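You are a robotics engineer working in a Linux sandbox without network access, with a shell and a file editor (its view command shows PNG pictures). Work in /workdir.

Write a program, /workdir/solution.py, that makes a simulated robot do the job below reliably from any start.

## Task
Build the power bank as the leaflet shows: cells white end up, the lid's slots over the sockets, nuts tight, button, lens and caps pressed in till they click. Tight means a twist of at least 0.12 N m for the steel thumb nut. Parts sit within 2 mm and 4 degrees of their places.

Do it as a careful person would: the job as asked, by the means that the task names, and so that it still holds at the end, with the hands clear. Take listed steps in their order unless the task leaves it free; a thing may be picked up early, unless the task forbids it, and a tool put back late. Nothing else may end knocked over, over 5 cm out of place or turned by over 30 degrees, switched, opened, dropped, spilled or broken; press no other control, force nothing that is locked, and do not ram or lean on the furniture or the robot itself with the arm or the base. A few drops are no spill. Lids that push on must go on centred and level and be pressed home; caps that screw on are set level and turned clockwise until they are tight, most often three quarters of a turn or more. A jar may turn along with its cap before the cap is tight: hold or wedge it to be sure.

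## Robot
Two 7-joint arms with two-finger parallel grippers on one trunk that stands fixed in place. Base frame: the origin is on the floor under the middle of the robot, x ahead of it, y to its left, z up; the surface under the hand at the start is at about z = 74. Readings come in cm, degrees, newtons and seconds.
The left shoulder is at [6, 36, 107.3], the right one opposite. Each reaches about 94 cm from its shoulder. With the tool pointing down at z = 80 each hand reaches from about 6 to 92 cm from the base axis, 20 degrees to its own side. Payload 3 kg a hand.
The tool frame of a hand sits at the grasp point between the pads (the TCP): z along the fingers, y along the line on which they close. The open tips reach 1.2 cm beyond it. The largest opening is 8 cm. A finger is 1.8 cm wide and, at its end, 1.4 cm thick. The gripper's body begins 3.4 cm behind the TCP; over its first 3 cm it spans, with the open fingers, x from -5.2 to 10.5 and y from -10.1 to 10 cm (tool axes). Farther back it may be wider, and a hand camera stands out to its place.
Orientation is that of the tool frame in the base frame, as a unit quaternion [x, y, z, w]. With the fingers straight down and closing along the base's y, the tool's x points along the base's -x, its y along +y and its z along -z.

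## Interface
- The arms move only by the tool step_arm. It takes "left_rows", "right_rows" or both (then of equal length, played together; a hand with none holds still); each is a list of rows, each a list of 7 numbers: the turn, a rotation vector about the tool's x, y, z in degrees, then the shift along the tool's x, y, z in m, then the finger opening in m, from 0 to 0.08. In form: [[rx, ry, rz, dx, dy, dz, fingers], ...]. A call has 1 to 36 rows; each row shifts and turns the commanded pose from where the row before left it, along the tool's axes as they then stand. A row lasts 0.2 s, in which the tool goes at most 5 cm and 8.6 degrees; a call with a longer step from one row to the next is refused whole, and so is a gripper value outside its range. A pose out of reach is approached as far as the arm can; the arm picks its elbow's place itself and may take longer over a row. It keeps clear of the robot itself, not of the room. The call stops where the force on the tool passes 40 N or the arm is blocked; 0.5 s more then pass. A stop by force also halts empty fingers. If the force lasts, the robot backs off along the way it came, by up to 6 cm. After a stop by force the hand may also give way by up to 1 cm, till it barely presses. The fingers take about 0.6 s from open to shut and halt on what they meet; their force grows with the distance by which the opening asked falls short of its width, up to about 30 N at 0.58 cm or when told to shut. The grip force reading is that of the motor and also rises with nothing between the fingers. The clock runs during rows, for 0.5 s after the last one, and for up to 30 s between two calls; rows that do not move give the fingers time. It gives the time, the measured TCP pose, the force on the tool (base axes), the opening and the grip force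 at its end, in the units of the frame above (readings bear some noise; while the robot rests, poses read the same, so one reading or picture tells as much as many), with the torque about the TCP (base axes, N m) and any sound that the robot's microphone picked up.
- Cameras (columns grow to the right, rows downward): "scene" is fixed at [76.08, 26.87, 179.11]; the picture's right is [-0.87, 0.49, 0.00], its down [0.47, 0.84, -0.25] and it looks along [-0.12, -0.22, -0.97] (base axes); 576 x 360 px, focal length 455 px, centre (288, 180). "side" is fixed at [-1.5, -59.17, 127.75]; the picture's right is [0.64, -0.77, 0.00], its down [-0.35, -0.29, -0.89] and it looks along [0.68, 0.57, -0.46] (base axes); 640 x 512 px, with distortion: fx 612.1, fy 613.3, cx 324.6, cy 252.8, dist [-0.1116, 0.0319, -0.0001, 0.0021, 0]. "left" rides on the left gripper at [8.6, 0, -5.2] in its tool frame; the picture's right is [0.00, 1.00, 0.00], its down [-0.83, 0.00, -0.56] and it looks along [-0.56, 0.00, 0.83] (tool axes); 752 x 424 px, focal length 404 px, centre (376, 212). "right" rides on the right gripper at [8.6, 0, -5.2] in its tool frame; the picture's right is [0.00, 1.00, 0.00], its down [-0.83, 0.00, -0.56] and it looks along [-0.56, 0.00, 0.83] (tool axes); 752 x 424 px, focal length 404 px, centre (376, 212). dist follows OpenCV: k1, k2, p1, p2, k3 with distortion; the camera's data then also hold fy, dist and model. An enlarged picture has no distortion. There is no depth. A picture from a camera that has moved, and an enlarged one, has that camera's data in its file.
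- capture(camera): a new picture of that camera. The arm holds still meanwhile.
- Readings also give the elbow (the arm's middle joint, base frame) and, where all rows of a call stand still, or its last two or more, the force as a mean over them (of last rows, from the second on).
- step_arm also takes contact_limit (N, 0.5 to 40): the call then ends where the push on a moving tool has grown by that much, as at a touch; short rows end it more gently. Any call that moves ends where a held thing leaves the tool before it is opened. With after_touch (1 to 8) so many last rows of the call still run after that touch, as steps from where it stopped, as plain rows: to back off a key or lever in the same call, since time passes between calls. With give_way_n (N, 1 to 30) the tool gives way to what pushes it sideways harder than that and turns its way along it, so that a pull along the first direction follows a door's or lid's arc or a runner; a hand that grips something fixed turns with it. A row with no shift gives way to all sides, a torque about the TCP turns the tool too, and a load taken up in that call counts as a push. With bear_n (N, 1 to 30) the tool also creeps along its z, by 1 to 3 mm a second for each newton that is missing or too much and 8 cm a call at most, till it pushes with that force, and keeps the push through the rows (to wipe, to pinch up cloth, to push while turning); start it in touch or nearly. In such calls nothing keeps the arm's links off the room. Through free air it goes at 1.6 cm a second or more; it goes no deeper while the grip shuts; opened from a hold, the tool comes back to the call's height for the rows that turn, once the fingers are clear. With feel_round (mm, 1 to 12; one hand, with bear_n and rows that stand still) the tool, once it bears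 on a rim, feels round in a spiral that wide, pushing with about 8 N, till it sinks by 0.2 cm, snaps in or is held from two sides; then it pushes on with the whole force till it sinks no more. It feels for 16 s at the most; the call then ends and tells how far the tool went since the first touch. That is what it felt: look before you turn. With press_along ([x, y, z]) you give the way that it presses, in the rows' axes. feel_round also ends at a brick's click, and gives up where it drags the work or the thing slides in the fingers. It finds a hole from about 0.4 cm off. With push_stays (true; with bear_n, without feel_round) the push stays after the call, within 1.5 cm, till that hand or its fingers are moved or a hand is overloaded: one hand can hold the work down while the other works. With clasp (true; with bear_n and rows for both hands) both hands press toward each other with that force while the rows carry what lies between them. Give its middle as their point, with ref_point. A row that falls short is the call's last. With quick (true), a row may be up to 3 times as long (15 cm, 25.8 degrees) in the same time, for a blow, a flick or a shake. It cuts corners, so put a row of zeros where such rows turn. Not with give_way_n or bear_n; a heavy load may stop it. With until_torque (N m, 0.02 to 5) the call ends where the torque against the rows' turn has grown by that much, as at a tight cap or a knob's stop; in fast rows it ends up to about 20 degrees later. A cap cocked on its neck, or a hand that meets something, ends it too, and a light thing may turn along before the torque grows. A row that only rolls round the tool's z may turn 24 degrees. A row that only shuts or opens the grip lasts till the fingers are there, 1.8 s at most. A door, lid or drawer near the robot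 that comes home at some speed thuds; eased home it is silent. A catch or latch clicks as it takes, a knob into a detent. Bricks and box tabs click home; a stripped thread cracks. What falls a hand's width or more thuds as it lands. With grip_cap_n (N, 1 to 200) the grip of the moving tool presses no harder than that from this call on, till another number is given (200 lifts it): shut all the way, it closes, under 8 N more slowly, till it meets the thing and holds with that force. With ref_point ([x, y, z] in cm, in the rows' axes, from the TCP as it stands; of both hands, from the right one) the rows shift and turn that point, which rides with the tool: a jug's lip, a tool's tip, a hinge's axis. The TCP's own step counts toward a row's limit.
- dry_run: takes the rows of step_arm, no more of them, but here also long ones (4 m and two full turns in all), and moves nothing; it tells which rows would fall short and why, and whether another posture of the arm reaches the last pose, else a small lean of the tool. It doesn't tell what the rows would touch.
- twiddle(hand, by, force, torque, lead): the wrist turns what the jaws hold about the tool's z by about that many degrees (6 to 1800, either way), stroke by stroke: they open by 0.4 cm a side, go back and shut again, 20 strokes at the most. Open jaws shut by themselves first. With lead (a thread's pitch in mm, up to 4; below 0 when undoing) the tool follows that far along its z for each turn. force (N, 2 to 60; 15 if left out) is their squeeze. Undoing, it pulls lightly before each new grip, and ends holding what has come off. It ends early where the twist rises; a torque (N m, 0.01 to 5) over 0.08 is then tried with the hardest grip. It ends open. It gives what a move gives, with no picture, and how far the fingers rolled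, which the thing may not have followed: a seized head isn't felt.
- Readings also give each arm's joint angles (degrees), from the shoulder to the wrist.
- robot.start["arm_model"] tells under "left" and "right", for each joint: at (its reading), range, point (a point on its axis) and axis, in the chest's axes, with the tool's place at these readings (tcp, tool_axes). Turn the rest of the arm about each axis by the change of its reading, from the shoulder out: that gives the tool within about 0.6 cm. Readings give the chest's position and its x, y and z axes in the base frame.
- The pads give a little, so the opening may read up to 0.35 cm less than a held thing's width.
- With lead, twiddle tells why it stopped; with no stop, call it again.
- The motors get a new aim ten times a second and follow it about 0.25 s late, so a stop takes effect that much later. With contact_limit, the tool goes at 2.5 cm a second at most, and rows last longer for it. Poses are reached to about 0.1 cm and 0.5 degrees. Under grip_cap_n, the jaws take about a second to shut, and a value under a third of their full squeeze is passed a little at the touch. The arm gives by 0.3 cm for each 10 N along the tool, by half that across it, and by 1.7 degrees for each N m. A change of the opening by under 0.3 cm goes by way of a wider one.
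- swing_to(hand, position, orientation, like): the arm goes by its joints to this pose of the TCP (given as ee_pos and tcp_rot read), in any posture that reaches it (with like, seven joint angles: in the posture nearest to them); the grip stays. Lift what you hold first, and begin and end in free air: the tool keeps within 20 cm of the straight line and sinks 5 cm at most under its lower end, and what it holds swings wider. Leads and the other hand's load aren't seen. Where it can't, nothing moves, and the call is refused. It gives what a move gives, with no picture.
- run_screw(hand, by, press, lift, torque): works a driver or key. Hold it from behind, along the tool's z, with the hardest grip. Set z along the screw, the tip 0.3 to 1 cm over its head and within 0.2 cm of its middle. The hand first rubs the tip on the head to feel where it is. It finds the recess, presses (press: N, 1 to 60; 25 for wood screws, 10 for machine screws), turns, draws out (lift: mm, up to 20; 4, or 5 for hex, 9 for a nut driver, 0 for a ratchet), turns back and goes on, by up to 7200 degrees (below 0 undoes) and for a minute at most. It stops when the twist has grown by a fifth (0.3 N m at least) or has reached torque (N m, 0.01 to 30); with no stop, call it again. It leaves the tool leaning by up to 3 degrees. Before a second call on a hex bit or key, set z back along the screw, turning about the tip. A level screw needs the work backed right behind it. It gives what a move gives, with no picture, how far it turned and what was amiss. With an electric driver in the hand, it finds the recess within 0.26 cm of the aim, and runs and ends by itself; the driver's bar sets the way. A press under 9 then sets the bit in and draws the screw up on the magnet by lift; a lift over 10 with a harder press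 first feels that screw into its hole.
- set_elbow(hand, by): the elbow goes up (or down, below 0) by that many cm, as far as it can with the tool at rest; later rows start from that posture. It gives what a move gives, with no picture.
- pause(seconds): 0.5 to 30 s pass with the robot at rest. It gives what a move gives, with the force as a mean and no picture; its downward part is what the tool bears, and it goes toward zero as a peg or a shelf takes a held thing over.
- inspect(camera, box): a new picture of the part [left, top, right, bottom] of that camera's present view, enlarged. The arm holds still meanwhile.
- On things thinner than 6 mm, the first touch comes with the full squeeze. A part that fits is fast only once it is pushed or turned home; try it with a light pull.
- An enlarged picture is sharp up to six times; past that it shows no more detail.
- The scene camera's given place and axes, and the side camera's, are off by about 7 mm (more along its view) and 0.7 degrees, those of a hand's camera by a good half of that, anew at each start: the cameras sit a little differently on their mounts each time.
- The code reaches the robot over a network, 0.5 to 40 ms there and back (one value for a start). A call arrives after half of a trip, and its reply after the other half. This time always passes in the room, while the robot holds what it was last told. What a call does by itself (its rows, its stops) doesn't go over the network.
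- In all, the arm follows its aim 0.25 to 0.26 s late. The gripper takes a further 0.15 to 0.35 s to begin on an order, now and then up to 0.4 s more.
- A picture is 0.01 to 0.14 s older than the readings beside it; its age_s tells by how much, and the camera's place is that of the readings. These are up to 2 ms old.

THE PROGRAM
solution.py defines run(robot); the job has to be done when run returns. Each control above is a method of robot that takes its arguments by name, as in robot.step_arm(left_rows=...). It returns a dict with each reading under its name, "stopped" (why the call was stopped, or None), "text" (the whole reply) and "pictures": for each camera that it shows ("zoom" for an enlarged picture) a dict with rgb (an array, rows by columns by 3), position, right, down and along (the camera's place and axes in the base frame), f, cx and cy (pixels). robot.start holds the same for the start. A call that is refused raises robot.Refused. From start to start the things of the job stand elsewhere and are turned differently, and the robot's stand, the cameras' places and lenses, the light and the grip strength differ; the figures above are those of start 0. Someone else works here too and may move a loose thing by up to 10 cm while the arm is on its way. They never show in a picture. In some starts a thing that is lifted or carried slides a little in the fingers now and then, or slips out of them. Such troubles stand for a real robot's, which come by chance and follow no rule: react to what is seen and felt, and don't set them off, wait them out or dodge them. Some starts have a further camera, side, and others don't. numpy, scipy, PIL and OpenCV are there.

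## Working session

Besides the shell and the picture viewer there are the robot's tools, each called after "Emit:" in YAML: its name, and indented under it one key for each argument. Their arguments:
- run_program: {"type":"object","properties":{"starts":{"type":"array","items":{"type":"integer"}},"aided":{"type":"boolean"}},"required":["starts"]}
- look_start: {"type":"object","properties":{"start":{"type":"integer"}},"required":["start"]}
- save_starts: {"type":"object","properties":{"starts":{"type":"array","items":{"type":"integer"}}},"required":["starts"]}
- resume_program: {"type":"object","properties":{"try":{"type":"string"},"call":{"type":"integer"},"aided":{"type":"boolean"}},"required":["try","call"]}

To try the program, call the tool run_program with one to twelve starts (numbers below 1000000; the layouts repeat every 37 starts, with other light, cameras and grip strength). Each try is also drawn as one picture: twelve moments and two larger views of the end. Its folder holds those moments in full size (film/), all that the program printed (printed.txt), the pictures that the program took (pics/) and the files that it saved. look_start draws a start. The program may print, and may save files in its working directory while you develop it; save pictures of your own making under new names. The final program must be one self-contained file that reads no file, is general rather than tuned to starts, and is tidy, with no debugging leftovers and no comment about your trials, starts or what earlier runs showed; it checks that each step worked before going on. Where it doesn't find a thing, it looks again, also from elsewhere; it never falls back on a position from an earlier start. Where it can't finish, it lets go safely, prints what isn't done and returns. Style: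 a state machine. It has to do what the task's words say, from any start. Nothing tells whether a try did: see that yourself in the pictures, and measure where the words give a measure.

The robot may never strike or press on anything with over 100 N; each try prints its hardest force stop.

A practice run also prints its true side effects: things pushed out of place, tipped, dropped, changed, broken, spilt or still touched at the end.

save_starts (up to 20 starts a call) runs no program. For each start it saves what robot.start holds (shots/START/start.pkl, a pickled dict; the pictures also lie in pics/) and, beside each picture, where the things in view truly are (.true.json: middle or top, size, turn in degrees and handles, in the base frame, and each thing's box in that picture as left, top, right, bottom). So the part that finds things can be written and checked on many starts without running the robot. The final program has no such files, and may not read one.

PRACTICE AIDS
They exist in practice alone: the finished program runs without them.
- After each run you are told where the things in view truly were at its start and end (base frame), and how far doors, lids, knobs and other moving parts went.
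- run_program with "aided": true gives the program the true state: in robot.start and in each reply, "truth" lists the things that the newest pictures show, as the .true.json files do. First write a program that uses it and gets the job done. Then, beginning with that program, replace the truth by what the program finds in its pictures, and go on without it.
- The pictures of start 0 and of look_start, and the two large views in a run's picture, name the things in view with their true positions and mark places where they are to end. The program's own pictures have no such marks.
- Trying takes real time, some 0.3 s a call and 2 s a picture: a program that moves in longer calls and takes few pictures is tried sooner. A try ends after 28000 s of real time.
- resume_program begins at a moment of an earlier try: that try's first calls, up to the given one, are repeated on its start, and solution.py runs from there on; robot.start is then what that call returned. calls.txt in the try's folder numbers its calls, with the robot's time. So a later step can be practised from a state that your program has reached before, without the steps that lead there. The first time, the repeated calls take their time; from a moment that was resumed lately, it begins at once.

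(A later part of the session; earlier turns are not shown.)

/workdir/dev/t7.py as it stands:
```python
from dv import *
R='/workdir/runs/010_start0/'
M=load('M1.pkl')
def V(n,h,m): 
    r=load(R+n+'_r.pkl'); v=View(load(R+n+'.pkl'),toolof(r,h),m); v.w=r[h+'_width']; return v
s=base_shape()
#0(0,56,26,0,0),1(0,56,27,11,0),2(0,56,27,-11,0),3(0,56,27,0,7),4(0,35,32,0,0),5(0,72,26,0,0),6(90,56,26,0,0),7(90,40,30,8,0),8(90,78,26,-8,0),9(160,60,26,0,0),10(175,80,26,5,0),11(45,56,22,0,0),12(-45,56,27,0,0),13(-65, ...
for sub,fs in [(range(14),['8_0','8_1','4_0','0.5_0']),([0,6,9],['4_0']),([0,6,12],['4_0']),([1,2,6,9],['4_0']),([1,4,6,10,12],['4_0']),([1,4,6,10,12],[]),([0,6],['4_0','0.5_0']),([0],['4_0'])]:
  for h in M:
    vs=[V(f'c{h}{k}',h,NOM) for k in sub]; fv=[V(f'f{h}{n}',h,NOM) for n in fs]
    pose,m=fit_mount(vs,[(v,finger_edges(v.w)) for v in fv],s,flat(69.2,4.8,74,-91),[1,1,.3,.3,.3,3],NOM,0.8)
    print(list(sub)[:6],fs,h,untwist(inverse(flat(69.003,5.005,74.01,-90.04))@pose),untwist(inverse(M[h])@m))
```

```bash
cd /workdir && cat src/f_kinds.py
```

```text
# ----------------------------------------------------------------------------------------------
# The kinds of part: how each looks, how it can lie and how it can be held
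# ----------------------------------------------------------------------------------------------

UPRIGHT, INVERTED, ON_SIDE, KEELED, ON_END = np.eye(4), turn(EX, 180), turn(EX, 90), turn(EX, 56), turn(EY, 90)
SLIGHT_TILTS = (0, 7, -7, 15, -15)
TILTS = (*SLIGHT_TILTS, 28, -28, 40, -40)
STEEP_TILTS = (56, -56, 72, -72, 90, -90)


@dataclass(eq=False)
class Hold:
    grip: np.ndarray        # the tool's pose in the part's frame
    width: float
    cost: float
    seats: bool = False     # whether the part may be put in its place from this hold
    lay: np.ndarray = None  # given for a rough hold: the way in which the part lay

    @property
    def rough(self):
        """Whether the part may have turned in the fingers, so that it can only be set down again."""
        return self.lay is not None


def holds(tips, width, tilt=0, spin=0, cost=0.0, seats=False):
    """The fingertips' middle at a point, closing along y (before the spin), tilted from straight down.

    There are two such holds, with the camera on either side.
    """
    grip = turn(EZ, spin) @ shift(*tips) @ turn(EY, -tilt) @ DOWN @ shift(0, 0, -FINGER_TIP)
    return [Hold(grip @ turn(EZ, roll), width, cost, seats) for roll in (0, 180)]


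def from_above(lowest, width, tilts=(0,), along=0.0, cost=0.0, seats=(0,), spin=0):
    """Holds in which the fingers reach down to a height. Tilted pads are set so that their lower corner grips."""
    found = []
    for tilt in tilts:
        angle = abs(tilt)
        corner = FINGER_HALF_WIDTH * math.cos(math.radians(angle))
        forward = min(0.015 * angle, corner) if angle <= 45 else corner + 0.45 * (angle - 45) / 45
        found += holds((along + math.copysign(forward, tilt), 0, lowest + FINGER_HALF_WIDTH * math.sin(math.radians(angle))),
                       width, tilt, spin, cost + min(angle, 45) / 25 + abs(along) / 4, tilt in seats)
    return found


def from_below(highest, width, tilts=(0,), along=0.0, cost=0.0, spin=0):
    return [Hold(INVERTED @ hold.grip, width, hold.cost)
            for hold in from_above(-highest, width, tilts, along, cost, spin=spin)]


def by_the_neck(length, width, cost=0.0, spin=0):
    """Holds on the narrow lower end of a nut or a plug. From the side, a pad's edge may catch the head instead."""
    return [hold for tilts, along, risk in ((TILTS, 0, 0), (STEEP_TILTS, 0, 8), ((0,), 0.35, 0.2), ((0,), -0.35, 0.2))
            for hold in from_below(length - 0.1 - 0.005 * risk, width, tilts, along, cost + risk, spin)]


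def by_the_head(lowest, width, seats=TILTS, cost=0.0, spin=0):
    """Holds on the wide upper end. The shallow ones leave more room for another hand."""
    shallow = from_above(lowest + 0.2, width, (0, 28, -28, 40, -40), 0, cost + 1.5, (), spin)
    return shallow + [hold for tilts, along in ((TILTS + STEEP_TILTS, 0), ((0,), 0.35), ((0,), -0.35))
                      for hold in from_above(lowest, width, tilts, along, cost + abs(along), seats, spin)]


def charger_holds():
    """Pinches on the charging board's edges, and spans across its face."""
    def turned(rotation, found):
        return [replace(hold, grip=shift(0, 0, 3) @ rotation @ hold.grip, seats=False) for hold in found]

    slants = (0, 15, -15, 28, -28)
    found = [hold for along in (0, 1.2, -1.2) for hold in from_above(5.28, 0.15, slants, along, abs(along), slants)]
    for angle, along in itertools.product((90, 180), (0, 1.7, -1.7)):
        found += turned(turn(EY, angle), from_above(2.15, 0.15, (0, 28, -28, 50, -50), along, 0.5))
    for (angle, width), along in itertools.product(((0, 6.0), (90, 5.78)), (0, 1.9, -1.9)):
        found += turned(turn(EY, angle) @ ON_SIDE, from_above(-0.38, width, (0, 15, -15), along, 0.5 + angle / 90))
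    return found


@dataclass(eq=False)
class Kind:
    name: str
    shape: Shape
    count: int
    colour: tuple           # Lab
    colour_spread: tuple
    symmetry: int           # the least turn about its z after which it is the same
    rests: list             # the ways in which it can lie
    parks: list             # those in which it stays when it is put down
    holds: list
    reversible: bool = False    # whether it is the same upside down

    @property
    def middle(self):
        return self.shape.ball[0]

    @cached_property
    def extent(self):
        return np.ptp(self.shape.skin, axis=0)

    @cached_property
    def size(self):
        return float(self.extent.max())

    @cached_property
    def breadth(self):
        return self.size if self.small else float(self.extent[:2].min())

    @property
    def small(self):
        return self.size < 2

    @cached_property
    def broad(self):
        return np.median(self.extent) > 3

    @cached_property
    def turns(self):
        turns = [turn(EZ, angle) for angle in range(0, 360, self.symmetry)]
        return turns + [self.end_for_end @ t for t in turns if self.reversible]

    @cached_property
    def end_for_end(self):
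        return shift(0, 0, 2 * self.middle[2]) @ INVERTED

    @cached_property
    def mistakes(self):
        """The turns that change it, though they leave its outline much the same."""
        skin, found = self.shape.skin, [UPRIGHT]
        pivot = shift(*self.middle[:2], skin[:, 2].mean())
        for rotation in [] if self.small else Rotation.create_group("O").as_matrix():
            turned = pivot @ frame((0, 0, 0), rotation[:, 2], rotation[:, 0]) @ inverse(pivot)
            alike = np.abs(np.ptp(apply(turned, skin), axis=0) - self.extent).max() < 0.3
            if alike and all(turn_between(known @ t, turned) > 1 for known in found for t in self.turns):
                found.append(turned)
        return found[1:]

    @cached_property
    def attitudes(self):
        """Turns spread over all the ways in which its outline can be turned, finest for the heading of a slender part."""
        step, spin_step = (15, 15) if self.small else (11.25, 12) if self.broad else (7.5, 30)
        first = ON_END if not (self.small or self.broad) and self.extent.argmax() == 0 else UPRIGHT
        return [turn(EZ, heading) @ turn(EY, pitch) @ turn(EZ, spin) @ first
                for pitch in np.arange(0, 181 if self.small else 91, step)
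                for heading in np.linspace(0, 360, max(1, round(360 / step * math.sin(math.radians(pitch)))), endpoint=False)
                for spin in range(0, min(self.symmetry, 180), spin_step)]

    def yaws(self, rest, step):
        """The headings in which it looks different when it lies that way."""
        period = self.symmetry if abs(rest[2, 2]) > 0.999 else 360
        return np.linspace(0, period, max(1, round(period / step)) if period > ROUND else 1, endpoint=False)

    def resting(self, rest, x, y, level, yaw=0.0):
        """The pose in which it lies that way on a level, with its middle over x and y."""
        pose = rest @ shift(*-self.middle)
        return flat(x, y, level - apply(pose, self.shape.skin)[:, 2].min(), yaw) @ pose

    def likeness(self, colours):
        return np.exp(-0.5 * (((colours - np.float32(self.colour)) / np.float32(self.colour_spread)) ** 2).sum(-1))


ROUND = 15
BOTH_WAYS, ALL_WAYS = [UPRIGHT, INVERTED], [UPRIGHT, INVERTED, ON_SIDE, KEELED]
CELL = Kind("cell", cell_shape(), 8, (50, -30, 18), (25, 10, 10), ROUND, [UPRIGHT, ON_SIDE], [UPRIGHT],
            from_above(4.8, 1.82, (*TILTS, 50, -50), seats=SLIGHT_TILTS) + from_above(5.35, 1.82, cost=0.8)
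            + from_below(1.7, 1.82, TILTS, cost=0.5)
            + [hold for z in (1.0, 2.2, 3.2, 4.6, 5.5) for slant in (0, 15, -15, 30, -30, -43)
               for hold in holds((0.78 - FINGER_HALF_WIDTH * math.sin(math.radians(abs(slant))), 0, z), 1.82, 90 + slant,
                                 cost=1.0 + abs(z - 3) / 5)])
CHARGER = Kind("charging board", charger_shape(), 1, (31, 10, -29), (18, 7, 10), 180, [UPRIGHT, ON_SIDE], [], charger_holds())
BAR = Kind("contact bar", bar_shape(), 2, (41, 42, 23), (18, 10, 9), 180, BOTH_WAYS, BOTH_WAYS,
           [hold for along in (0, 1.2, -1.2, 2.3, -2.3, 3.2, -3.2) for tilts in [(0, 14, -14, 28, -28)]
            for hold in from_above(0.15, 2.2, tilts, along) + from_below(0.72, 2.2, tilts, along)
            + from_above(0.35, 2.2, along=along, cost=0.3)]
           + [Hold(shift(0, 0, 0.43) @ ON_SIDE @ hold.grip, hold.width, hold.cost)      # as it stands on a long edge
              for along in (0, 2.3, -2.3) for hold in from_above(0.0, 0.86, (0, 28, -28), along, 3.0)])
SOCKET_BOARD = Kind("socket board", socket_board_shape(), 1, (36, -24, 11), (12, 7, 7), 360, BOTH_WAYS, [],
                    from_above(-0.6, 5.0) + from_above(0.3, 3.0, (0, 15, -15), cost=1.5, spin=90)
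                    + [hold for along in (2.3, -2.3) for hold in from_below(0.6, 5.0, (0, 15, -15), along)])
SLEEVE = Kind("sleeve", sleeve_shape(), 1, (30, 0, -19), (18, 6, 8), 180, [UPRIGHT, ON_SIDE, ON_END], [UPRIGHT],
              from_above(5.6, 5.97, TILTS, seats=SLIGHT_TILTS)
              + [hold for wall, spin in ((2.9, 0), (4.7, 90)) for tilt in (*TILTS, 51, -51)
                 for hold in holds((0.018 * tilt, wall, 6.2 + 0.007 * abs(tilt)), 0.2, tilt, spin, 1.5 + abs(tilt) / 25)],
              reversible=True)
LID = Kind("lid", lid_shape(), 1, (58, 0, -4), (12, 4, 4), 360, BOTH_WAYS, BOTH_WAYS,
           from_above(-0.4, 6.0) + [hold for along in (0, 2.2, -2.2) for hold in
                                    from_above(0.12, 6.0, (0, 15, -15), along, 0.6) + from_below(0.58, 6.0, along=along)])
NUT = Kind("nut", nut_shape(), 2, (72, 0, 0), (30, 5, 5), ROUND, ALL_WAYS, BOTH_WAYS,
           from_above(0.2, 1.8, TILTS) + from_above(0.55, 1.8, cost=0.3) + by_the_head(0.55, 1.8, (), 0.5)
           + by_the_neck(0.38, 1.12))
BUTTON = Kind("button", plug_shape(0.346, 0.647, 1.35, 0.6), 1, (45, 33, 42), (20, 10, 12), ROUND, ALL_WAYS, [INVERTED],
              by_the_head(0.69, 1.3) + by_the_neck(0.59, 0.69))
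LENS = Kind("lens", plug_shape(0.498, 0.8, 1.5, 0.57), 1, (75, -1, 7), (22, 5, 5), ROUND, ALL_WAYS, BOTH_WAYS,
            by_the_head(0.69, 1.6) + by_the_neck(0.59, 1.0))
CAP = Kind("cap", cap_shape(), 2, (16, 0, 0), (12, 7, 7), 180, [*ALL_WAYS, ON_END], BOTH_WAYS,
           by_the_head(0.72, 0.97) + by_the_head(0.72, 1.58, cost=0.6, spin=90)
           + by_the_neck(0.637, 0.46) + by_the_neck(0.637, 1.22, 0.3, 90))
KINDS = [CELL, CHARGER, BAR, SOCKET_BOARD, SLEEVE, LID, NUT, BUTTON, LENS, CAP]
PLUGS = [BUTTON, LENS, CAP]


@dataclass(eq=False)
class Part:
    kind: Kind
    pose: np.ndarray
    score: float = 0.0          # the share of its edges that were seen
    evidence: float = 0.0       # how many more of them than chance would give
    sure: bool = False          # whether it is known well enough to be gripped
    leeway: float = 0.0         # how much farther than usual it may be from that pose
    doomed: bool = None         # whether the finished bank would leave no room to grip it, once that is worked out

    @property
    def body(self):
        return self.kind.shape, self.pose

    @property
    def middle(self):
        return apply(self.pose, self.kind.middle)

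    @property
    def skin(self):
        return apply(self.pose, self.kind.shape.skin)

    @property
    def foot(self):
        return np.r_[self.middle[:2], self.skin[:, 2].min()]

    def sits_at(self, place, height=0.17, lean=3.5):
        """Whether it has this pose, or one that is the same by its symmetry, as exactly as the job asks."""
        off = self.middle - apply(place, self.kind.middle)
        pose = min((self.pose @ t for t in self.kind.turns), key=lambda pose: turn_between(pose, place))
        return (np.abs(off[:2]).max() < 0.135 + 0.01 * lean and -0.17 - 0.13 * self.kind.small < off[2] < height
                and angle_between(pose[:3, 2], place[:3, 2]) < lean and turn_between(pose, place) < lean + 5.5)

    def hidden(self, eye, things):
        """The share of it that these things hide from an eye."""
        points = self.skin[::1 + len(self.kind.shape.skin) // 40]
        return 1 - in_sight(points + 0.25 * EZ, eye, things, 0.2).mean()
```

```bash
cd /workdir && grep -n "sits_at" src/*.py && cat /tmp/t15.py && cat /tmp/t7.py
```

```text
src/f_kinds.py:226:    def sits_at(self, place, height=0.17, lean=3.5):
src/k_job.py:90:            if part.sits_at(self.place) and not part.kind.small:        # it has fallen into its place
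src/k_job.py:93:            if part.sits_at(self.place, self.step.entry, 12) and part.kind.small and self.tally["returns"] < 2:
src/k_job.py:394:        if not (seen and seen.sits_at(target.pose)):
src/k_job.py:396:        if seen and (seen.sits_at(target.pose) or (target.kind in PLUGS and self.rig.clicks)):
exec(open('/workdir/dev/lk.py').read().split("if __name__")[0])
runs=[r for r in sorted(os.listdir('runs')) if r>='052' and os.path.exists(f'runs/{r}/looks.pkl')]
for run in runs[int(sys.argv[1])::2]:
    for L in stream(f'runs/{run}/looks.pkl'):
        if L['tag']=='place' and L['kind']=='charging board':
            V=[fatv(v) for v in L['views']]; J=state(run,L['n']-1); T=Part(CHARGER,L['before']); s=J.in_place(V,T) if V else None
            print(run[-3:],L['n'],len(V),None if s is None else f"{s.score:.2f} {int(s.sits_at(T.pose))} {(s.middle-T.middle).round(2)} lean{angle_between(s.pose[:3,2],T.pose[:3,2]):.1f} turn{turn_between(s.pose,T.pose):.1f}",flush=True)
exec(open('/workdir/dev/lk.py').read().split("if __name__")[0])
import collections
runs=[r for r in sorted(os.listdir('runs')) if r>=sys.argv[1] and os.path.exists(f'runs/{r}/looks.pkl')]
N=collections.Counter()
for run in runs[int(sys.argv[2])::2]:
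    cells=0
    for L in looks(run,tag='place'):
        if L['kind']=='cell':
            cells+=1
            if cells%4: continue
        J=state(run,L['n']-1); T=Part(L['k'],L['before']); s=J.in_place(L['views'],T) if L['views'] else None
        old=L['after'] is not None and Part(L['k'],L['after']).sits_at(T.pose); new=bool(s and s.sits_at(T.pose)); N[L['kind']]+=1
        d=0 if s is None or L['after'] is None else distance(s.pose[:3,3],L['after'][:3,3])
        if old!=new or d>.08 or (s is None)!=(L['after'] is None): print(run,L['n'],L['kind'],'old',old,round(L['score'],2),'new',new,s and (round(s.score,2),(s.pose-T.pose)[:3,3].round(2),round(turn_between(s.pose,T.pose))),flush=True)
print(N)
```

```bash
cd /workdir && cat src/k_job.py
```

```text
# ----------------------------------------------------------------------------------------------
# The job, as a state machine: each state is a method that returns the next one
# ----------------------------------------------------------------------------------------------

MAX_SETBACKS, MAX_MOVES = 7, 24         # for one step of the leaflet
TOUCH, GENTLE_GRIP, GRIP = 4.0, 4.0, 25.0   # N
TIGHT, FIRM = 0.14, 0.22                # N m: the twist that a nut must take, and the one tried on top of it
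NUDGES = [(0, 0), (0, 0), (0, 0.09), (0, -0.09), (0.09, 0), (-0.09, 0), (0.12, 0.12), (-0.12, -0.12)]


class Job(Workplace):
    def __init__(self, robot):
        super().__init__(robot)
        self.steps = list(STEPS)
        self.pictures = []
        self.move = None            # the one being made
        self.last_hold = None       # the kind's hold that was last taken; it grows dearer if it leads nowhere
        self.tally = Counter()      # of setbacks, moves and tries in the present step
        self.trouble = None
        self.flaws = []
        self.datum = None           # the pose in which the step's place is given: the base's, or as the lid has settled

    @property
    def step(self):
        return self.steps[0]

    @property
    def place(self):
        return self.datum @ shift(*self.step.place)

    def run(self):
        state = self.survey
        while state:
            try:
                state = state()
            except Rethink:
                state = self.plan if state in (self.pick, self.hand_over, self.put_down, self.drag, self.carry) else state
            except (Setback, self.rig.robot.Refused) as trouble:
                self.count_setback(trouble)
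                if state in (self.pick, self.hand_over):
                    self.move.hold.cost += 1.5      # so that another hold is tried
                state = self.recover if self.tally["setbacks"] <= MAX_SETBACKS + 3 else self.report

    def count_setback(self, trouble):
        self.trouble = trouble
        self.tally["setbacks"] += 1
        print(f"Setback: {trouble}.")

    # Looking

    def survey(self):
        for hand in self.rig.hands if self.bench else []:
            self.park(hand)
        self.pictures = self.photograph_table()
        return self.take_stock if self.bench else self.calibrate

    def calibrate(self):
        views = [wide for _, wide, _ in self.pictures]
        rough = find_furniture(views, views, BASE, range(-180, 0, 10))
        if rough is None:
            raise Setback("the base is not to be seen")
        bases = [self.calibrate_camera(hand, rough) for hand in self.rig.hands]
        if any(base is None for base in bases) or distance(bases[0][:3, 3], bases[1][:3, 3]) > 0.2:
            raise Setback("the cameras don't agree on the base")
        self.datum = bases[0] @ twist(untwist(inverse(bases[0]) @ bases[1]) / 2)
        self.bench = Bench(self.datum)
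        for hand, wide, quarters in self.pictures:
            for view in (wide, *quarters):
                view.set_mount(hand.mount)
        return self.take_stock

    def take_stock(self):
        fallen_in = [Part(step.kind, raised(self.place, 0.7 * step.stand * step.kind.small))
                     for step in self.steps[:1] if self.tally["setbacks"]]
        self.bench.take_stock([wide for _, wide, _ in self.pictures], [v for *_, views in self.pictures for v in views], fallen_in)
        self.pictures = []
        return self.choose

    def choose(self):
        if not self.steps:
            return self.finish
        if self.bench.suspect():
            return self.examine
        if self.looks["survey"] < 3 and any(map(self.bench.missing, KINDS)):
            return self.survey
        wanted = [part for part in self.bench.loose if part.kind is self.step.kind]
        if not wanted:
            raise Setback(f"no {self.step.kind.name} is to be seen")
        for part in wanted:
            if part.sits_at(self.place) and not part.kind.small:        # it has fallen into its place
                self.bench.loose.remove(part)
                return self.tick_off(part)
            if part.sits_at(self.place, self.step.entry, 12) and part.kind.small and self.tally["returns"] < 2:
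                self.bench.loose.remove(part)
                return self.go_back
        return self.plan

    def examine(self):
        """Has a close look at something that may be a part."""
        suspect = best = self.bench.suspect()
        views = []
        for _ in range(2):
            if more := self.close_views(best, suspect):
                views += more
                best = self.bench.identify(views, suspect)
                colour = colour_match(views, best, self.bench.things(but=suspect))
                best.sure = best.score > 0.6 - 0.02 * self.tally["setbacks"] and colour > (0.3 if best.score < 0.72 else 0.12)
            if not 0.35 < best.score < 0.8:
                break
        self.bench.replace(suspect, best if best.sure else None)
        return self.choose

    def plan(self):
        self.tally["moves"] += 1
        if self.tally["moves"] > MAX_MOVES:
            self.trouble = Setback(f"the {self.step.kind.name} doesn't get to its place")
            return self.give_up
        route = next_route(self.rig, self.bench, self.steps, self.datum, self.held)
        if not route:
            self.trouble = Setback(f"there is no way to get the {self.step.kind.name} to its place")
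            if self.held:
                return self.let_go
            raise self.trouble
        self.move = route[0]
        return getattr(self, self.move.name)

    # Getting hold of a part

    def hover(self):
        """Goes over the move's part and has a last look at it. Returns the tool pose to go down to."""
        move = self.move
        hand, part = move.hand, move.part
        self.park(self.rig.other(hand))
        self.travel(hand, hover_over(move.tool), move.tool, opening=max(move.opening, 3.0))
        views, screens = [hand.zoom(part.skin, 0.8)], self.bench.things(but=part)
        seen = fit_part(views, part.kind, part.pose, 0.25, screens)
        for guess in sweep(views, part.kind.shape, [part.pose], 1.0, 0.08, 2) if seen.score < 0.65 else []:
            shifted = fit_part(views, part.kind, guess, 0.15, screens)
            seen = shifted if shifted.score > seen.score + 0.15 else seen
        if part.kind is CELL or (part.kind is not CHARGER and abs(part.pose[2, 2]) > 0.6):     # else only its edge is seen
            seen = right_way_round(views, seen, screens)
        if seen.score < 0.42:
            self.bench.loose.remove(part)
            raise Setback(f"the {part.kind.name} is not where it was seen")
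        if turn_between(seen.pose, part.pose) > 60 or distance(seen.middle, part.middle) > 0.35:
            part.pose = seen.pose
            raise Rethink(f"the {part.kind.name} lies otherwise than it was thought to")
        if part.kind.symmetry == ROUND and abs(part.pose[2, 2]) > 0.99:
            seen.pose = placed(part.pose, seen.pose[:3, 3])
        tool, part.pose = seen.pose @ inverse(part.pose) @ move.tool, seen.pose
        hand.opening = move.opening
        hand.settle(hover_over(tool), within=0.12)
        return tool

    def pick(self):
        hand, part, slide = self.move.hand, self.move.part, self.move.slide
        tool = self.hover()
        self.bench.loose.remove(part)
        thin = part.kind in (CHARGER, SOCKET_BOARD) and part.middle[2] < self.bench.levels(part.foot, 0)[0] + 0.7
        way_in = [shift(*-slide) @ pose for pose in (hover_over(tool), tool)] if slide.any() else [raised(tool, 0.5)]
        touched = (hand.move(*way_in, pace=0.5, rest=0, contact_limit=TOUCH)
                   or hand.settle(raised(tool, -0.3 * thin), pace=0.2 - 0.1 * thin, within=0.07, contact_limit=TOUCH - 2 * thin))
        try:
            if touched and (hand.pose[2, 3] > tool[2, 3] + 0.25 or distance(hand.pose[:2, 3], tool[:2, 3]) > 0.6):
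                raise Setback(f"the {hand.name} hand met something on its way down to the {part.kind.name}")
            self.take(hand, part, self.move.result.hold)
        except Setback:
            hand.move(shift(*-slide) @ hand.aim, pace=0.5, rest=0)
            raise
        gripped, load = hand.aim, hand.load
        stopped = hand.move(raised(gripped, 1.2), pace=0.4, rest=0)
        if hand.load > max(load, 0) + TOUCH and not stopped:
            hand.move(gripped, pace=0.3, contact_limit=3 * TOUCH)
            self.release(self.move.opening)
            stopped = "it is fast to something"
        if stopped := stopped or hand.move(hover_over(tool), pace=2, rest=0):
            raise Setback(f"the {part.kind.name} didn't come along: {stopped}")
        return self.plan

    def take(self, hand, part, hold):
        """Shuts the fingers on a part and takes note of the hold."""
        opening = hand.opening
        for _ in range(2 * part.kind.small):
            hand.grip(GRIP if self.held else GENTLE_GRIP)       # a hard pinch on an edge would flick a loose part away
            if hold.rough or hand.width < hold.width + 0.25:
                break
            hand.move(opening=opening, rest=3)                  # the fingers have caught the head along with the neck
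            hand.move(shift(*-0.12 * part.pose[:3, 2]) @ hand.aim, rest=2)
        hand.grip(GRIP)
        if not min(hold.width - 0.35, 0.2 if hold.rough else math.inf) < hand.width < 1.05 * hold.width + 0.2:
            hand.move(opening=min(opening, hand.width + 0.8), rest=3)
            raise Setback(f"the {hand.name} hand didn't get hold of the {part.kind.name}")
        grip = inverse(part.pose) @ hand.pose
        meant = min((t @ hold.grip for t in part.kind.turns), key=lambda meant: turn_between(meant, grip))
        off = untwist(inverse(meant) @ grip)
        width = round(hand.width + 0.1, 1) if hold.rough else hold.width
        self.held = Held(hand, part.kind, replace(hold, grip=meant @ twist(off * [1, 0, 1, 0, 1, 0]), width=width))
        self.rig.drops, self.tally["measures"], self.last_hold = 0, 0, self.move.hold

    def measure(self):
        """Shows the held part to the other hand's camera."""
        hand, helper = self.held.hand, self.rig.other(self.held.hand)
        self.tally["measures"] += 1
        self.park(helper)
        self.travel(hand, pointing(MEETING_POINT + 4 * EZ, tipped(-90 * hand.side, 45), 20 * hand.side))
        self.travel(helper, helper.seeing(self.held.part.middle, 21, tipped(90 * hand.side, 42), 90 * hand.side),
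                    opening=MAX_OPENING)
        measured = self.measure_hold(helper)
        self.park(helper)
        self.trouble = Setback(f"the {self.held.kind.name} is not to be made out in the fingers")
        return self.plan if measured else self.let_go

    def hand_over(self):
        move = self.move
        giver, taker, width = self.held.hand, move.hand, self.held.hold.width
        self.park(taker)
        self.travel(giver, move.part.pose @ self.held.hold.grip)
        self.travel(taker, move.tool @ shift(0, 0, -11), move.tool, opening=max(move.opening, 3.0))
        taker.move(move.tool @ shift(0, 0, -4), pace=2, rest=2)
        try:
            self.measure_hold(taker)
            part = self.held.part
            tool = part.pose @ inverse(move.part.pose) @ move.tool
            if distance(tool[:3, 3], move.tool[:3, 3]) < 1.5 and turn_between(tool, move.tool) < 8:
                taker.opening = move.opening
                taker.settle(tool @ shift(0, 0, -2.5), pace=1, within=0.15)
                touched = taker.settle(tool, pace=0.25, contact_limit=TOUCH - 1)
                if touched and apply(inverse(tool), taker.pose[:3, 3])[2] < -0.25:
                    raise Setback(f"the hands met before the {part.kind.name} was between the fingers")
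                self.take(taker, part, move.result.hold)
                giver.move(opening=width + 1.2, rest=3)
        finally:
            free = self.rig.other(self.held.hand)
            free.move(free.aim @ shift(0, 0, -1.5), pace=0.5, rest=0)
            free.move(free.aim @ shift(0, 0, -9), rest=0)
        self.park(free)
        return self.plan

    def put_down(self):
        move, held = self.move, self.held
        hand = move.hand
        self.park(self.rig.other(hand))
        self.travel(hand, raised(move.tool, 3), move.tool)
        if not self.still_held():
            raise Setback(f"the {held.kind.name} has left the {hand.name} hand")
        if self.tally["measures"] < 2 and not held.hold.rough and self.has_slid():
            return self.measure
        doubt = 1.8 if held.hold.rough else 0.6
        if not hand.move(raised(move.tool, doubt), pace=0.5, rest=0, contact_limit=TOUCH):
            hand.move(raised(move.tool, move.rise - 0.25), pace=0.1, contact_limit=TOUCH - 1.5)
        early = hand.pose[2, 3] > move.tool[2, 3] + doubt
        if self.rig.drops or (early and not self.bench.strangers):      # twice over, it is the part that hangs lower
            self.bench.strangers.append((Shape().block(0, 0, 0, 8, 8, 8), shift(*move.part.middle[:2], TABLE)))
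            raise Setback(f"the {held.kind.name} didn't get down to the table")
        move.part.sure &= not early
        move.part.pose = shift(*(hand.pose - move.tool)[:2, 3]) @ move.part.pose
        self.bench.loose.append(move.part)
        self.release(move.opening)
        return self.choose

    def release(self, opening, rise=4.0):
        hand, self.held = self.held.hand, None
        hand.move(opening=opening, rest=3)
        hand.move(raised(hand.aim, 1.0), pace=0.5, rest=0)
        hand.move(raised(hand.aim, rise - 1.0), pace=1.5, rest=2)

    def drag(self):
        move = self.move
        hand, part = move.hand, move.part
        tool = self.hover()
        self.bench.loose.remove(part)
        if not hand.move(raised(tool, 1.5), pace=0.5, rest=0, contact_limit=TOUCH):
            hand.move(raised(tool, -0.8), pace=0.15, contact_limit=TOUCH - 1)
        if hand.pose[2, 3] > tool[2, 3] + 0.6:
            raise Setback(f"the {hand.name} hand met something on its way down to the {part.kind.name}")
        hand.bear(6, shift(*move.slide) @ hand.aim, pace=0.4)
        hand.move(raised(hand.aim, 5), pace=1.5)
        leeway = (0.25 if part.kind.small else 0.15) * np.linalg.norm(move.slide)
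        self.bench.loose.append(Part(part.kind, shift(*0.85 * move.slide) @ part.pose, 1.0, leeway=leeway))
        return self.choose

    # Putting a part in its place

    def carry(self):
        """Takes the held part over its place."""
        move = self.move
        clear = max(table_relief(self.bench.things()).intrusion(move.part.skin, 0.5), self.step.entry, move.rise) + 1.2
        self.park(self.rig.other(move.hand))
        self.travel(move.hand, raised(move.tool, clear), raised(move.tool, move.rise))
        if self.tally["measures"] < 2 and self.has_slid():
            return self.measure
        return self.enter

    def enter(self):
        """Lowers the part into its place, and draws back a little to try anew where it meets a rim."""
        step, held, move = self.step, self.held, self.move
        hand, foot, start = held.hand, apply(inverse(held.hold.grip), (0, 0, 0)), held.hand.aim
        tool = shift(*self.datum[:3, :2] @ NUDGES[self.tally["entries"] % len(NUDGES)]) @ move.tool
        near, low = max(step.entry, move.rise) + 0.15, max(move.rise + 0.12, step.stand)

        def height():
            return hand.pose[2, 3] - tool[2, 3]

        self.rig.clicks = 0
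        if height() > near + 2:
            hand.settle(placed(tool, (*tool[:2, 3], start[2, 3])), foot, within=0.08)
        for _ in range(3):
            if hand.settle(raised(tool, near), foot, pace=0.5, contact_limit=TOUCH) and height() > near + 0.3:
                break
            touched = hand.move(raised(tool, move.rise or -0.25), pace=0.15 if near - move.rise < 3 else 0.3, contact_limit=TOUCH)
            if held.kind in PLUGS and low < height() < step.entry + 0.1 and self.still_held():
                hand.bear(9, rest=3, feel_round=2)
            if not self.still_held():
                raise Setback(f"the {held.kind.name} has left the {hand.name} hand")
            if not touched or height() < low:
                if held.kind is NUT:
                    return self.tighten
                self.release(move.opening)
                return self.press if held.kind in PLUGS else self.check
            near = height() + 0.25
            hand.move(raised(hand.aim, 0.25), pace=0.25, rest=0)
        self.tally["entries"] += 1
        hand.move(placed(hand.aim, (*hand.aim[:2, 3], start[2, 3])), pace=0.5, rest=0)
        if self.tally["entries"] % len(NUDGES) == 0:
            self.trouble = Setback(f"the {held.kind.name} doesn't go into its place")
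            return self.let_go
        return self.measure if self.tally["entries"] % 3 == 1 else self.plan

    def go_back(self):
        """Takes an empty hand to a nut or a plug that stands in its place, but is not fast."""
        self.tally["returns"] += 1
        planner = Planner(self.rig, self.bench.things(), self.step.kind, self.step, self.place)
        move = self.move = planner.plainest_seat
        if move is None:
            raise Setback(f"no hand gets to the {self.step.kind.name}'s place")
        self.park(self.rig.other(move.hand))
        self.travel(move.hand, raised(move.tool, 4.5), move.tool, opening=move.opening)
        self.rig.clicks = 0
        if self.step.kind in PLUGS:
            return self.press
        move.hand.settle(raised(move.tool, 0.5), pace=0.25, contact_limit=TOUCH)
        return self.tighten

    def in_place(self, views, target):
        """The part as the views show it about its place, free in height; None if it is not there."""
        kind, screens, seen = target.kind, self.bench.fixed(), Part(target.kind, target.pose)
        for guess in (raised(target.pose, rise) for rise in (0, 0.35, 0.7)):
            pose = fit_pose(views, kind.shape, guess, [0.06, 0.06, 0.25, 1.5, 1.5, 1.5], 0.25, screens,
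                            about=placed(self.datum, guess[:3, 3]))
            if (score := support(views, kind.shape, pose, screens, 0.04)) > seen.score + 0.15:
                seen = Part(kind, pose, score)
        if seen.score <= (0.35 if kind is CHARGER else 0.5):        # little of it shows between the cells
            return None
        return right_way_round(views, seen, screens) if kind in (CELL, BAR, SOCKET_BOARD, LID) else seen

    def tighten(self):
        """Runs the nut down its stud till it is tight."""
        hand, target = self.move.hand, self.move.part
        self.held, nut = None, raised(target.pose, 0.4)
        for bout in range(7):
            if hand.twiddle(1500 if bout else 700, TIGHT):
                self.tally["fast"] = hand.twiddle(60, FIRM) or hand.twiddle(60, TIGHT)
            if self.tally["fast"] or not (seen := self.in_place([hand.zoom(target.skin, 1.0)], Part(NUT, nut))):
                break
            nut = placed(nut, (*nut[:2, 3], seen.pose[2, 3]))
            hand.settle(pointing(nut[:3, 3] + (0.4 + FINGER_TIP) * EZ, -EZ, tool_yaw(hand.aim)), pace=0.2, contact_limit=TOUCH)
        hand.move(raised(hand.aim, 4), pace=1, rest=2)
        return self.check

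    def press(self):
        """Presses a plug home with the shut fingertips."""
        hand, target = self.move.hand, self.move.part
        top = (*target.pose[:2, 3], target.skin[:, 2].max() + FINGER_TIP)
        tool = min((pointing(top, -EZ, yaw_of(self.datum) + yaw) for yaw in (0, 180)), key=lambda tool: abs(hand.roll(tool)))
        tool = leaned_out(hand, tool, 14) if hand.stretch(tool) > MAX_STRETCH - 1 else tool
        if not (self.rig.clicks or hand.reaches(tool) or self.tally["returns"]):
            return self.go_back
        if not self.rig.clicks and self.in_place([hand.zoom(target.skin, 0.8)], target):
            hand.move(raised(tool, 3.5), rest=0)
            hand.grip(20)
            hand.settle(raised(tool, 0.9), pace=1, within=0.1)
            for force in (5, 14, 22, 30):
                if not self.rig.clicks and (force == 5 or hand.pose[2, 3] < tool[2, 3] + 0.5):
                    hand.move(raised(tool, -0.04 * force - 0.3), pace=0.08, contact_limit=force)
            self.tally["fast"] = hand.pose[2, 3] < tool[2, 3] + 0.12
            hand.move(raised(tool, 4), pace=1.5, rest=2, opening=4.0)
        self.tally["fast"] |= self.rig.clicks > 0
        return self.check

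    def check(self):
        """Looks whether the part just put in is in its place. If not, it counts as loose again."""
        hand, target = self.move.hand, self.move.part
        seen = self.in_place([hand.zoom(target.skin, 0.8)], target)
        if not (seen and seen.sits_at(target.pose)):
            seen = self.in_place(self.close_views(target), target) or seen
        if seen and (seen.sits_at(target.pose) or (target.kind in PLUGS and self.rig.clicks)):
            if target.kind is NUT and not self.tally["fast"]:
                self.flaws.append("a nut is down, but the fingers slip on it before it is shown to be tight")
            if target.kind not in PLUGS or self.tally["fast"]:
                return self.tick_off(seen)
        self.count_setback(Setback(f"the {target.kind.name} doesn't sit as it should"))
        self.bench.loose.append(Part(target.kind, (seen or target).pose, 1.0, leeway=0.5))
        return self.choose if self.tally["setbacks"] <= MAX_SETBACKS else self.give_up

    def tick_off(self, part):
        """Counts the step as done with this part, and returns the next state."""
        self.bench.built.append(part if part.kind is LID else Part(part.kind, self.place))
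        self.steps.pop(0)
        self.tally.clear()
        for hand in self.rig.hands:
            hand.barred.clear()
        return self.find_lid if self.steps and self.step.kind is BUTTON else self.choose

    def find_lid(self):
        """Measures where the nuts have fixed the lid, whose holes the plugs go by."""
        lid = next(part for part in self.bench.built if part.kind is LID)
        screens = [part.body for part in self.bench.built if part.kind is NUT]
        for _ in range(3):
            views = self.close_views(lid)
            pose = fit_pose(views, LID.shape, lid.pose, [0.1, 0.1, 0.1, 0.1, 0.1, 1], 0.15, screens)
            if support(views, LID.shape, pose, screens) > 0.5:
                lid.pose, self.datum = pose, pose @ shift(0, 0, -LID_SEAT)
                break
        return self.choose

    # Setbacks, and the end

    def recover(self):
        if self.held and not self.still_held():
            self.held = None
        for hand in self.rig.hands:
            if hand.aim[2, 3] < CLEAR_HEIGHT + 2:
                hand.move(at_least(hand.aim, CLEAR_HEIGHT + 2), pace=2)
        if self.tally["setbacks"] > MAX_SETBACKS:
            return self.give_up
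        return self.plan if self.held else self.survey

    def let_go(self):
        """Sets the held part down as it hangs, on a bare patch of the table."""
        hand, kind = self.held.hand, self.held.kind
        self.last_hold.cost += 2
        spot, _ = Planner(self.rig, self.bench.things(), kind).free_site
        self.park(self.rig.other(hand))
        upright = pointing((*spot, TABLE + 4 + kind.size), -EZ, hand.heading(spot) - 45 * hand.side)
        self.travel(hand, upright)
        if not hand.move(placed(upright, (*spot, TABLE + FINGER_TIP + 0.8)), pace=0.3, rest=0, contact_limit=TOUCH - 1):
            hand.move(placed(upright, (*spot, TABLE + FINGER_TIP - 0.1)), pace=0.1, contact_limit=TOUCH - 1)
        self.release(min(hand.width + 1.4, MAX_OPENING), 10)
        raise self.trouble

    def give_up(self):
        self.tally["setbacks"] = max(self.tally["setbacks"], MAX_SETBACKS)
        return self.let_go if self.held else self.finish

    def finish(self):
        for hand in self.rig.hands:
            self.park(hand)
        return self.report

    def report(self):
        if self.steps:
            left = Counter(step.kind.name for step in self.steps)
            print(f"Stopped because {self.trouble}. Not put in: {', '.join(f'{n} x {name}' for name, n in left.items())}.")
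        for flaw in self.flaws:
            print(f"Not sure to be done: {flaw}.")
        if not self.steps and not self.flaws:
            print("The power bank is built.")


def run(robot):
    Job(robot).run()
```

```bash
cd /workdir && export OMP_NUM_THREADS=1 && (timeout 500 python3 /tmp/t15.py 0 > /tmp/t15_0.txt 2>&1 & timeout 500 python3 /tmp/t15.py 1 > /tmp/t15_1.txt 2>&1; wait) ; cat /tmp/t15_0.txt /tmp/t15_1.txt
```

```text
327 695 1 0.71 1 [ 0.03 -0.02 -0.05] lean0.5 turn0.6
329 480 1 0.73 1 [-0.09 -0.01 -0.07] lean0.5 turn0.5
331 384 1 0.70 1 [-0.09 -0.02  0.04] lean0.4 turn0.5
333 629 1 0.58 1 [0.04 0.03 0.05] lean0.8 turn0.9
335 412 1 0.60 1 [-0.04 -0.    0.12] lean0.3 turn0.4
337 795 1 0.45 0 [ 0.01 -0.01  0.72] lean0.1 turn0.7
337 801 2 0.48 0 [ 0.09  0.02 -0.21] lean0.6 turn0.8
339 505 1 0.70 1 [ 0.04  0.06 -0.1 ] lean0.9 turn1.0
341 439 1 0.44 1 [-0.    0.    0.09] lean0.5 turn1.7
343 367 1 0.78 1 [ 0.04 -0.04 -0.01] lean0.6 turn0.7
345 443 1 0.66 1 [-0.04  0.06 -0.12] lean1.2 turn1.2
347 489 1 0.77 1 [ 0.05 -0.02 -0.01] lean0.5 turn0.5
349 419 1 0.59 1 [ 0.06 -0.01 -0.04] lean0.1 turn0.3
351 397 1 0.57 1 [ 0.09  0.02 -0.06] lean0.3 turn0.4
353 512 1 0.61 1 [-0.06 -0.02 -0.11] lean0.4 turn0.7
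355 387 1 0.81 1 [-0.02  0.03 -0.  ] lean0.8 turn0.8
357 351 1 0.62 1 [-0.08  0.   -0.06] lean0.8 turn0.8
359 419 1 0.82 1 [-0.08 -0.05 -0.02] lean0.9 turn0.9
361 423 1 0.84 1 [-0.01 -0.07 -0.  ] lean1.1 turn1.1
363 364 1 0.84 1 [ 0.    0.01 -0.11] lean1.7 turn1.7
373 412 1 0.59 1 [-0.08 -0.   -0.12] lean1.4 turn1.4
375 427 1 0.81 1 [ 0.01 -0.02  0.05] lean0.4 turn0.4
377 401 1 0.74 1 [-0.09 -0.03 -0.01] lean1.2 turn1.2
379 389 1 0.56 1 [-0.03  0.03 -0.12] lean0.4 turn0.4
381 441 1 0.83 1 [ 0.03 -0.01  0.05] lean0.4 turn0.4
328 431 1 0.84 1 [-0.06  0.03 -0.08] lean0.9 turn0.9
330 493 1 0.86 0 [ 0.06  0.   -0.21] lean0.7 turn0.8
330 504 2 0.46 0 [ 0.05  0.11 -0.34] lean0.8 turn1.4
332 538 1 0.84 1 [-0.03 -0.04  0.08] lean0.4 turn0.5
336 860 1 0.67 1 [ 0.07 -0.04  0.13] lean1.0 turn1.1
338 443 1 0.83 1 [-0.02 -0.08  0.06] lean1.2 turn1.2
340 410 1 0.76 1 [-0.02  0.05 -0.15] lean1.0 turn1.0
342 414 1 0.60 1 [ 0.02  0.02 -0.11] lean0.8 turn0.8
344 619 1 0.80 1 [-0.02 -0.02  0.  ] lean0.5 turn0.5
346 478 1 0.80 1 [-0.04 -0.06 -0.03] lean0.7 turn0.7
348 403 1 0.54 1 [ 0.09  0.05 -0.03] lean0.8 turn0.8
350 423 1 0.68 1 [ 0.07 -0.01 -0.04] lean0.5 turn0.5
352 398 1 0.65 1 [-0.01 -0.01 -0.03] lean1.8 turn1.8
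354 785 1 0.90 1 [ 0.02  0.03 -0.03] lean1.7 turn1.7
356 472 1 0.77 1 [-0.04 -0.02  0.01] lean0.5 turn0.5
358 371 1 0.54 1 [-0.01  0.02 -0.03] lean0.5 turn0.5
360 519 1 0.49 1 [-0.06  0.02 -0.04] lean0.5 turn2.8
362 408 1 0.51 1 [-0.02  0.03  0.01] lean1.1 turn1.9
364 484 1 0.65 1 [0.03 0.02 0.14] lean0.3 turn0.4
374 371 1 0.58 1 [-0.04 -0.01 -0.07] lean0.1 turn0.2
376 452 1 0.79 1 [ 0.04  0.02 -0.03] lean0.6 turn0.6
378 483 1 0.80 1 [-0.06 -0.01 -0.01] lean0.2 turn0.3
380 466 1 0.80 1 [-0.08 -0.04 -0.  ] lean0.9 turn0.9
```

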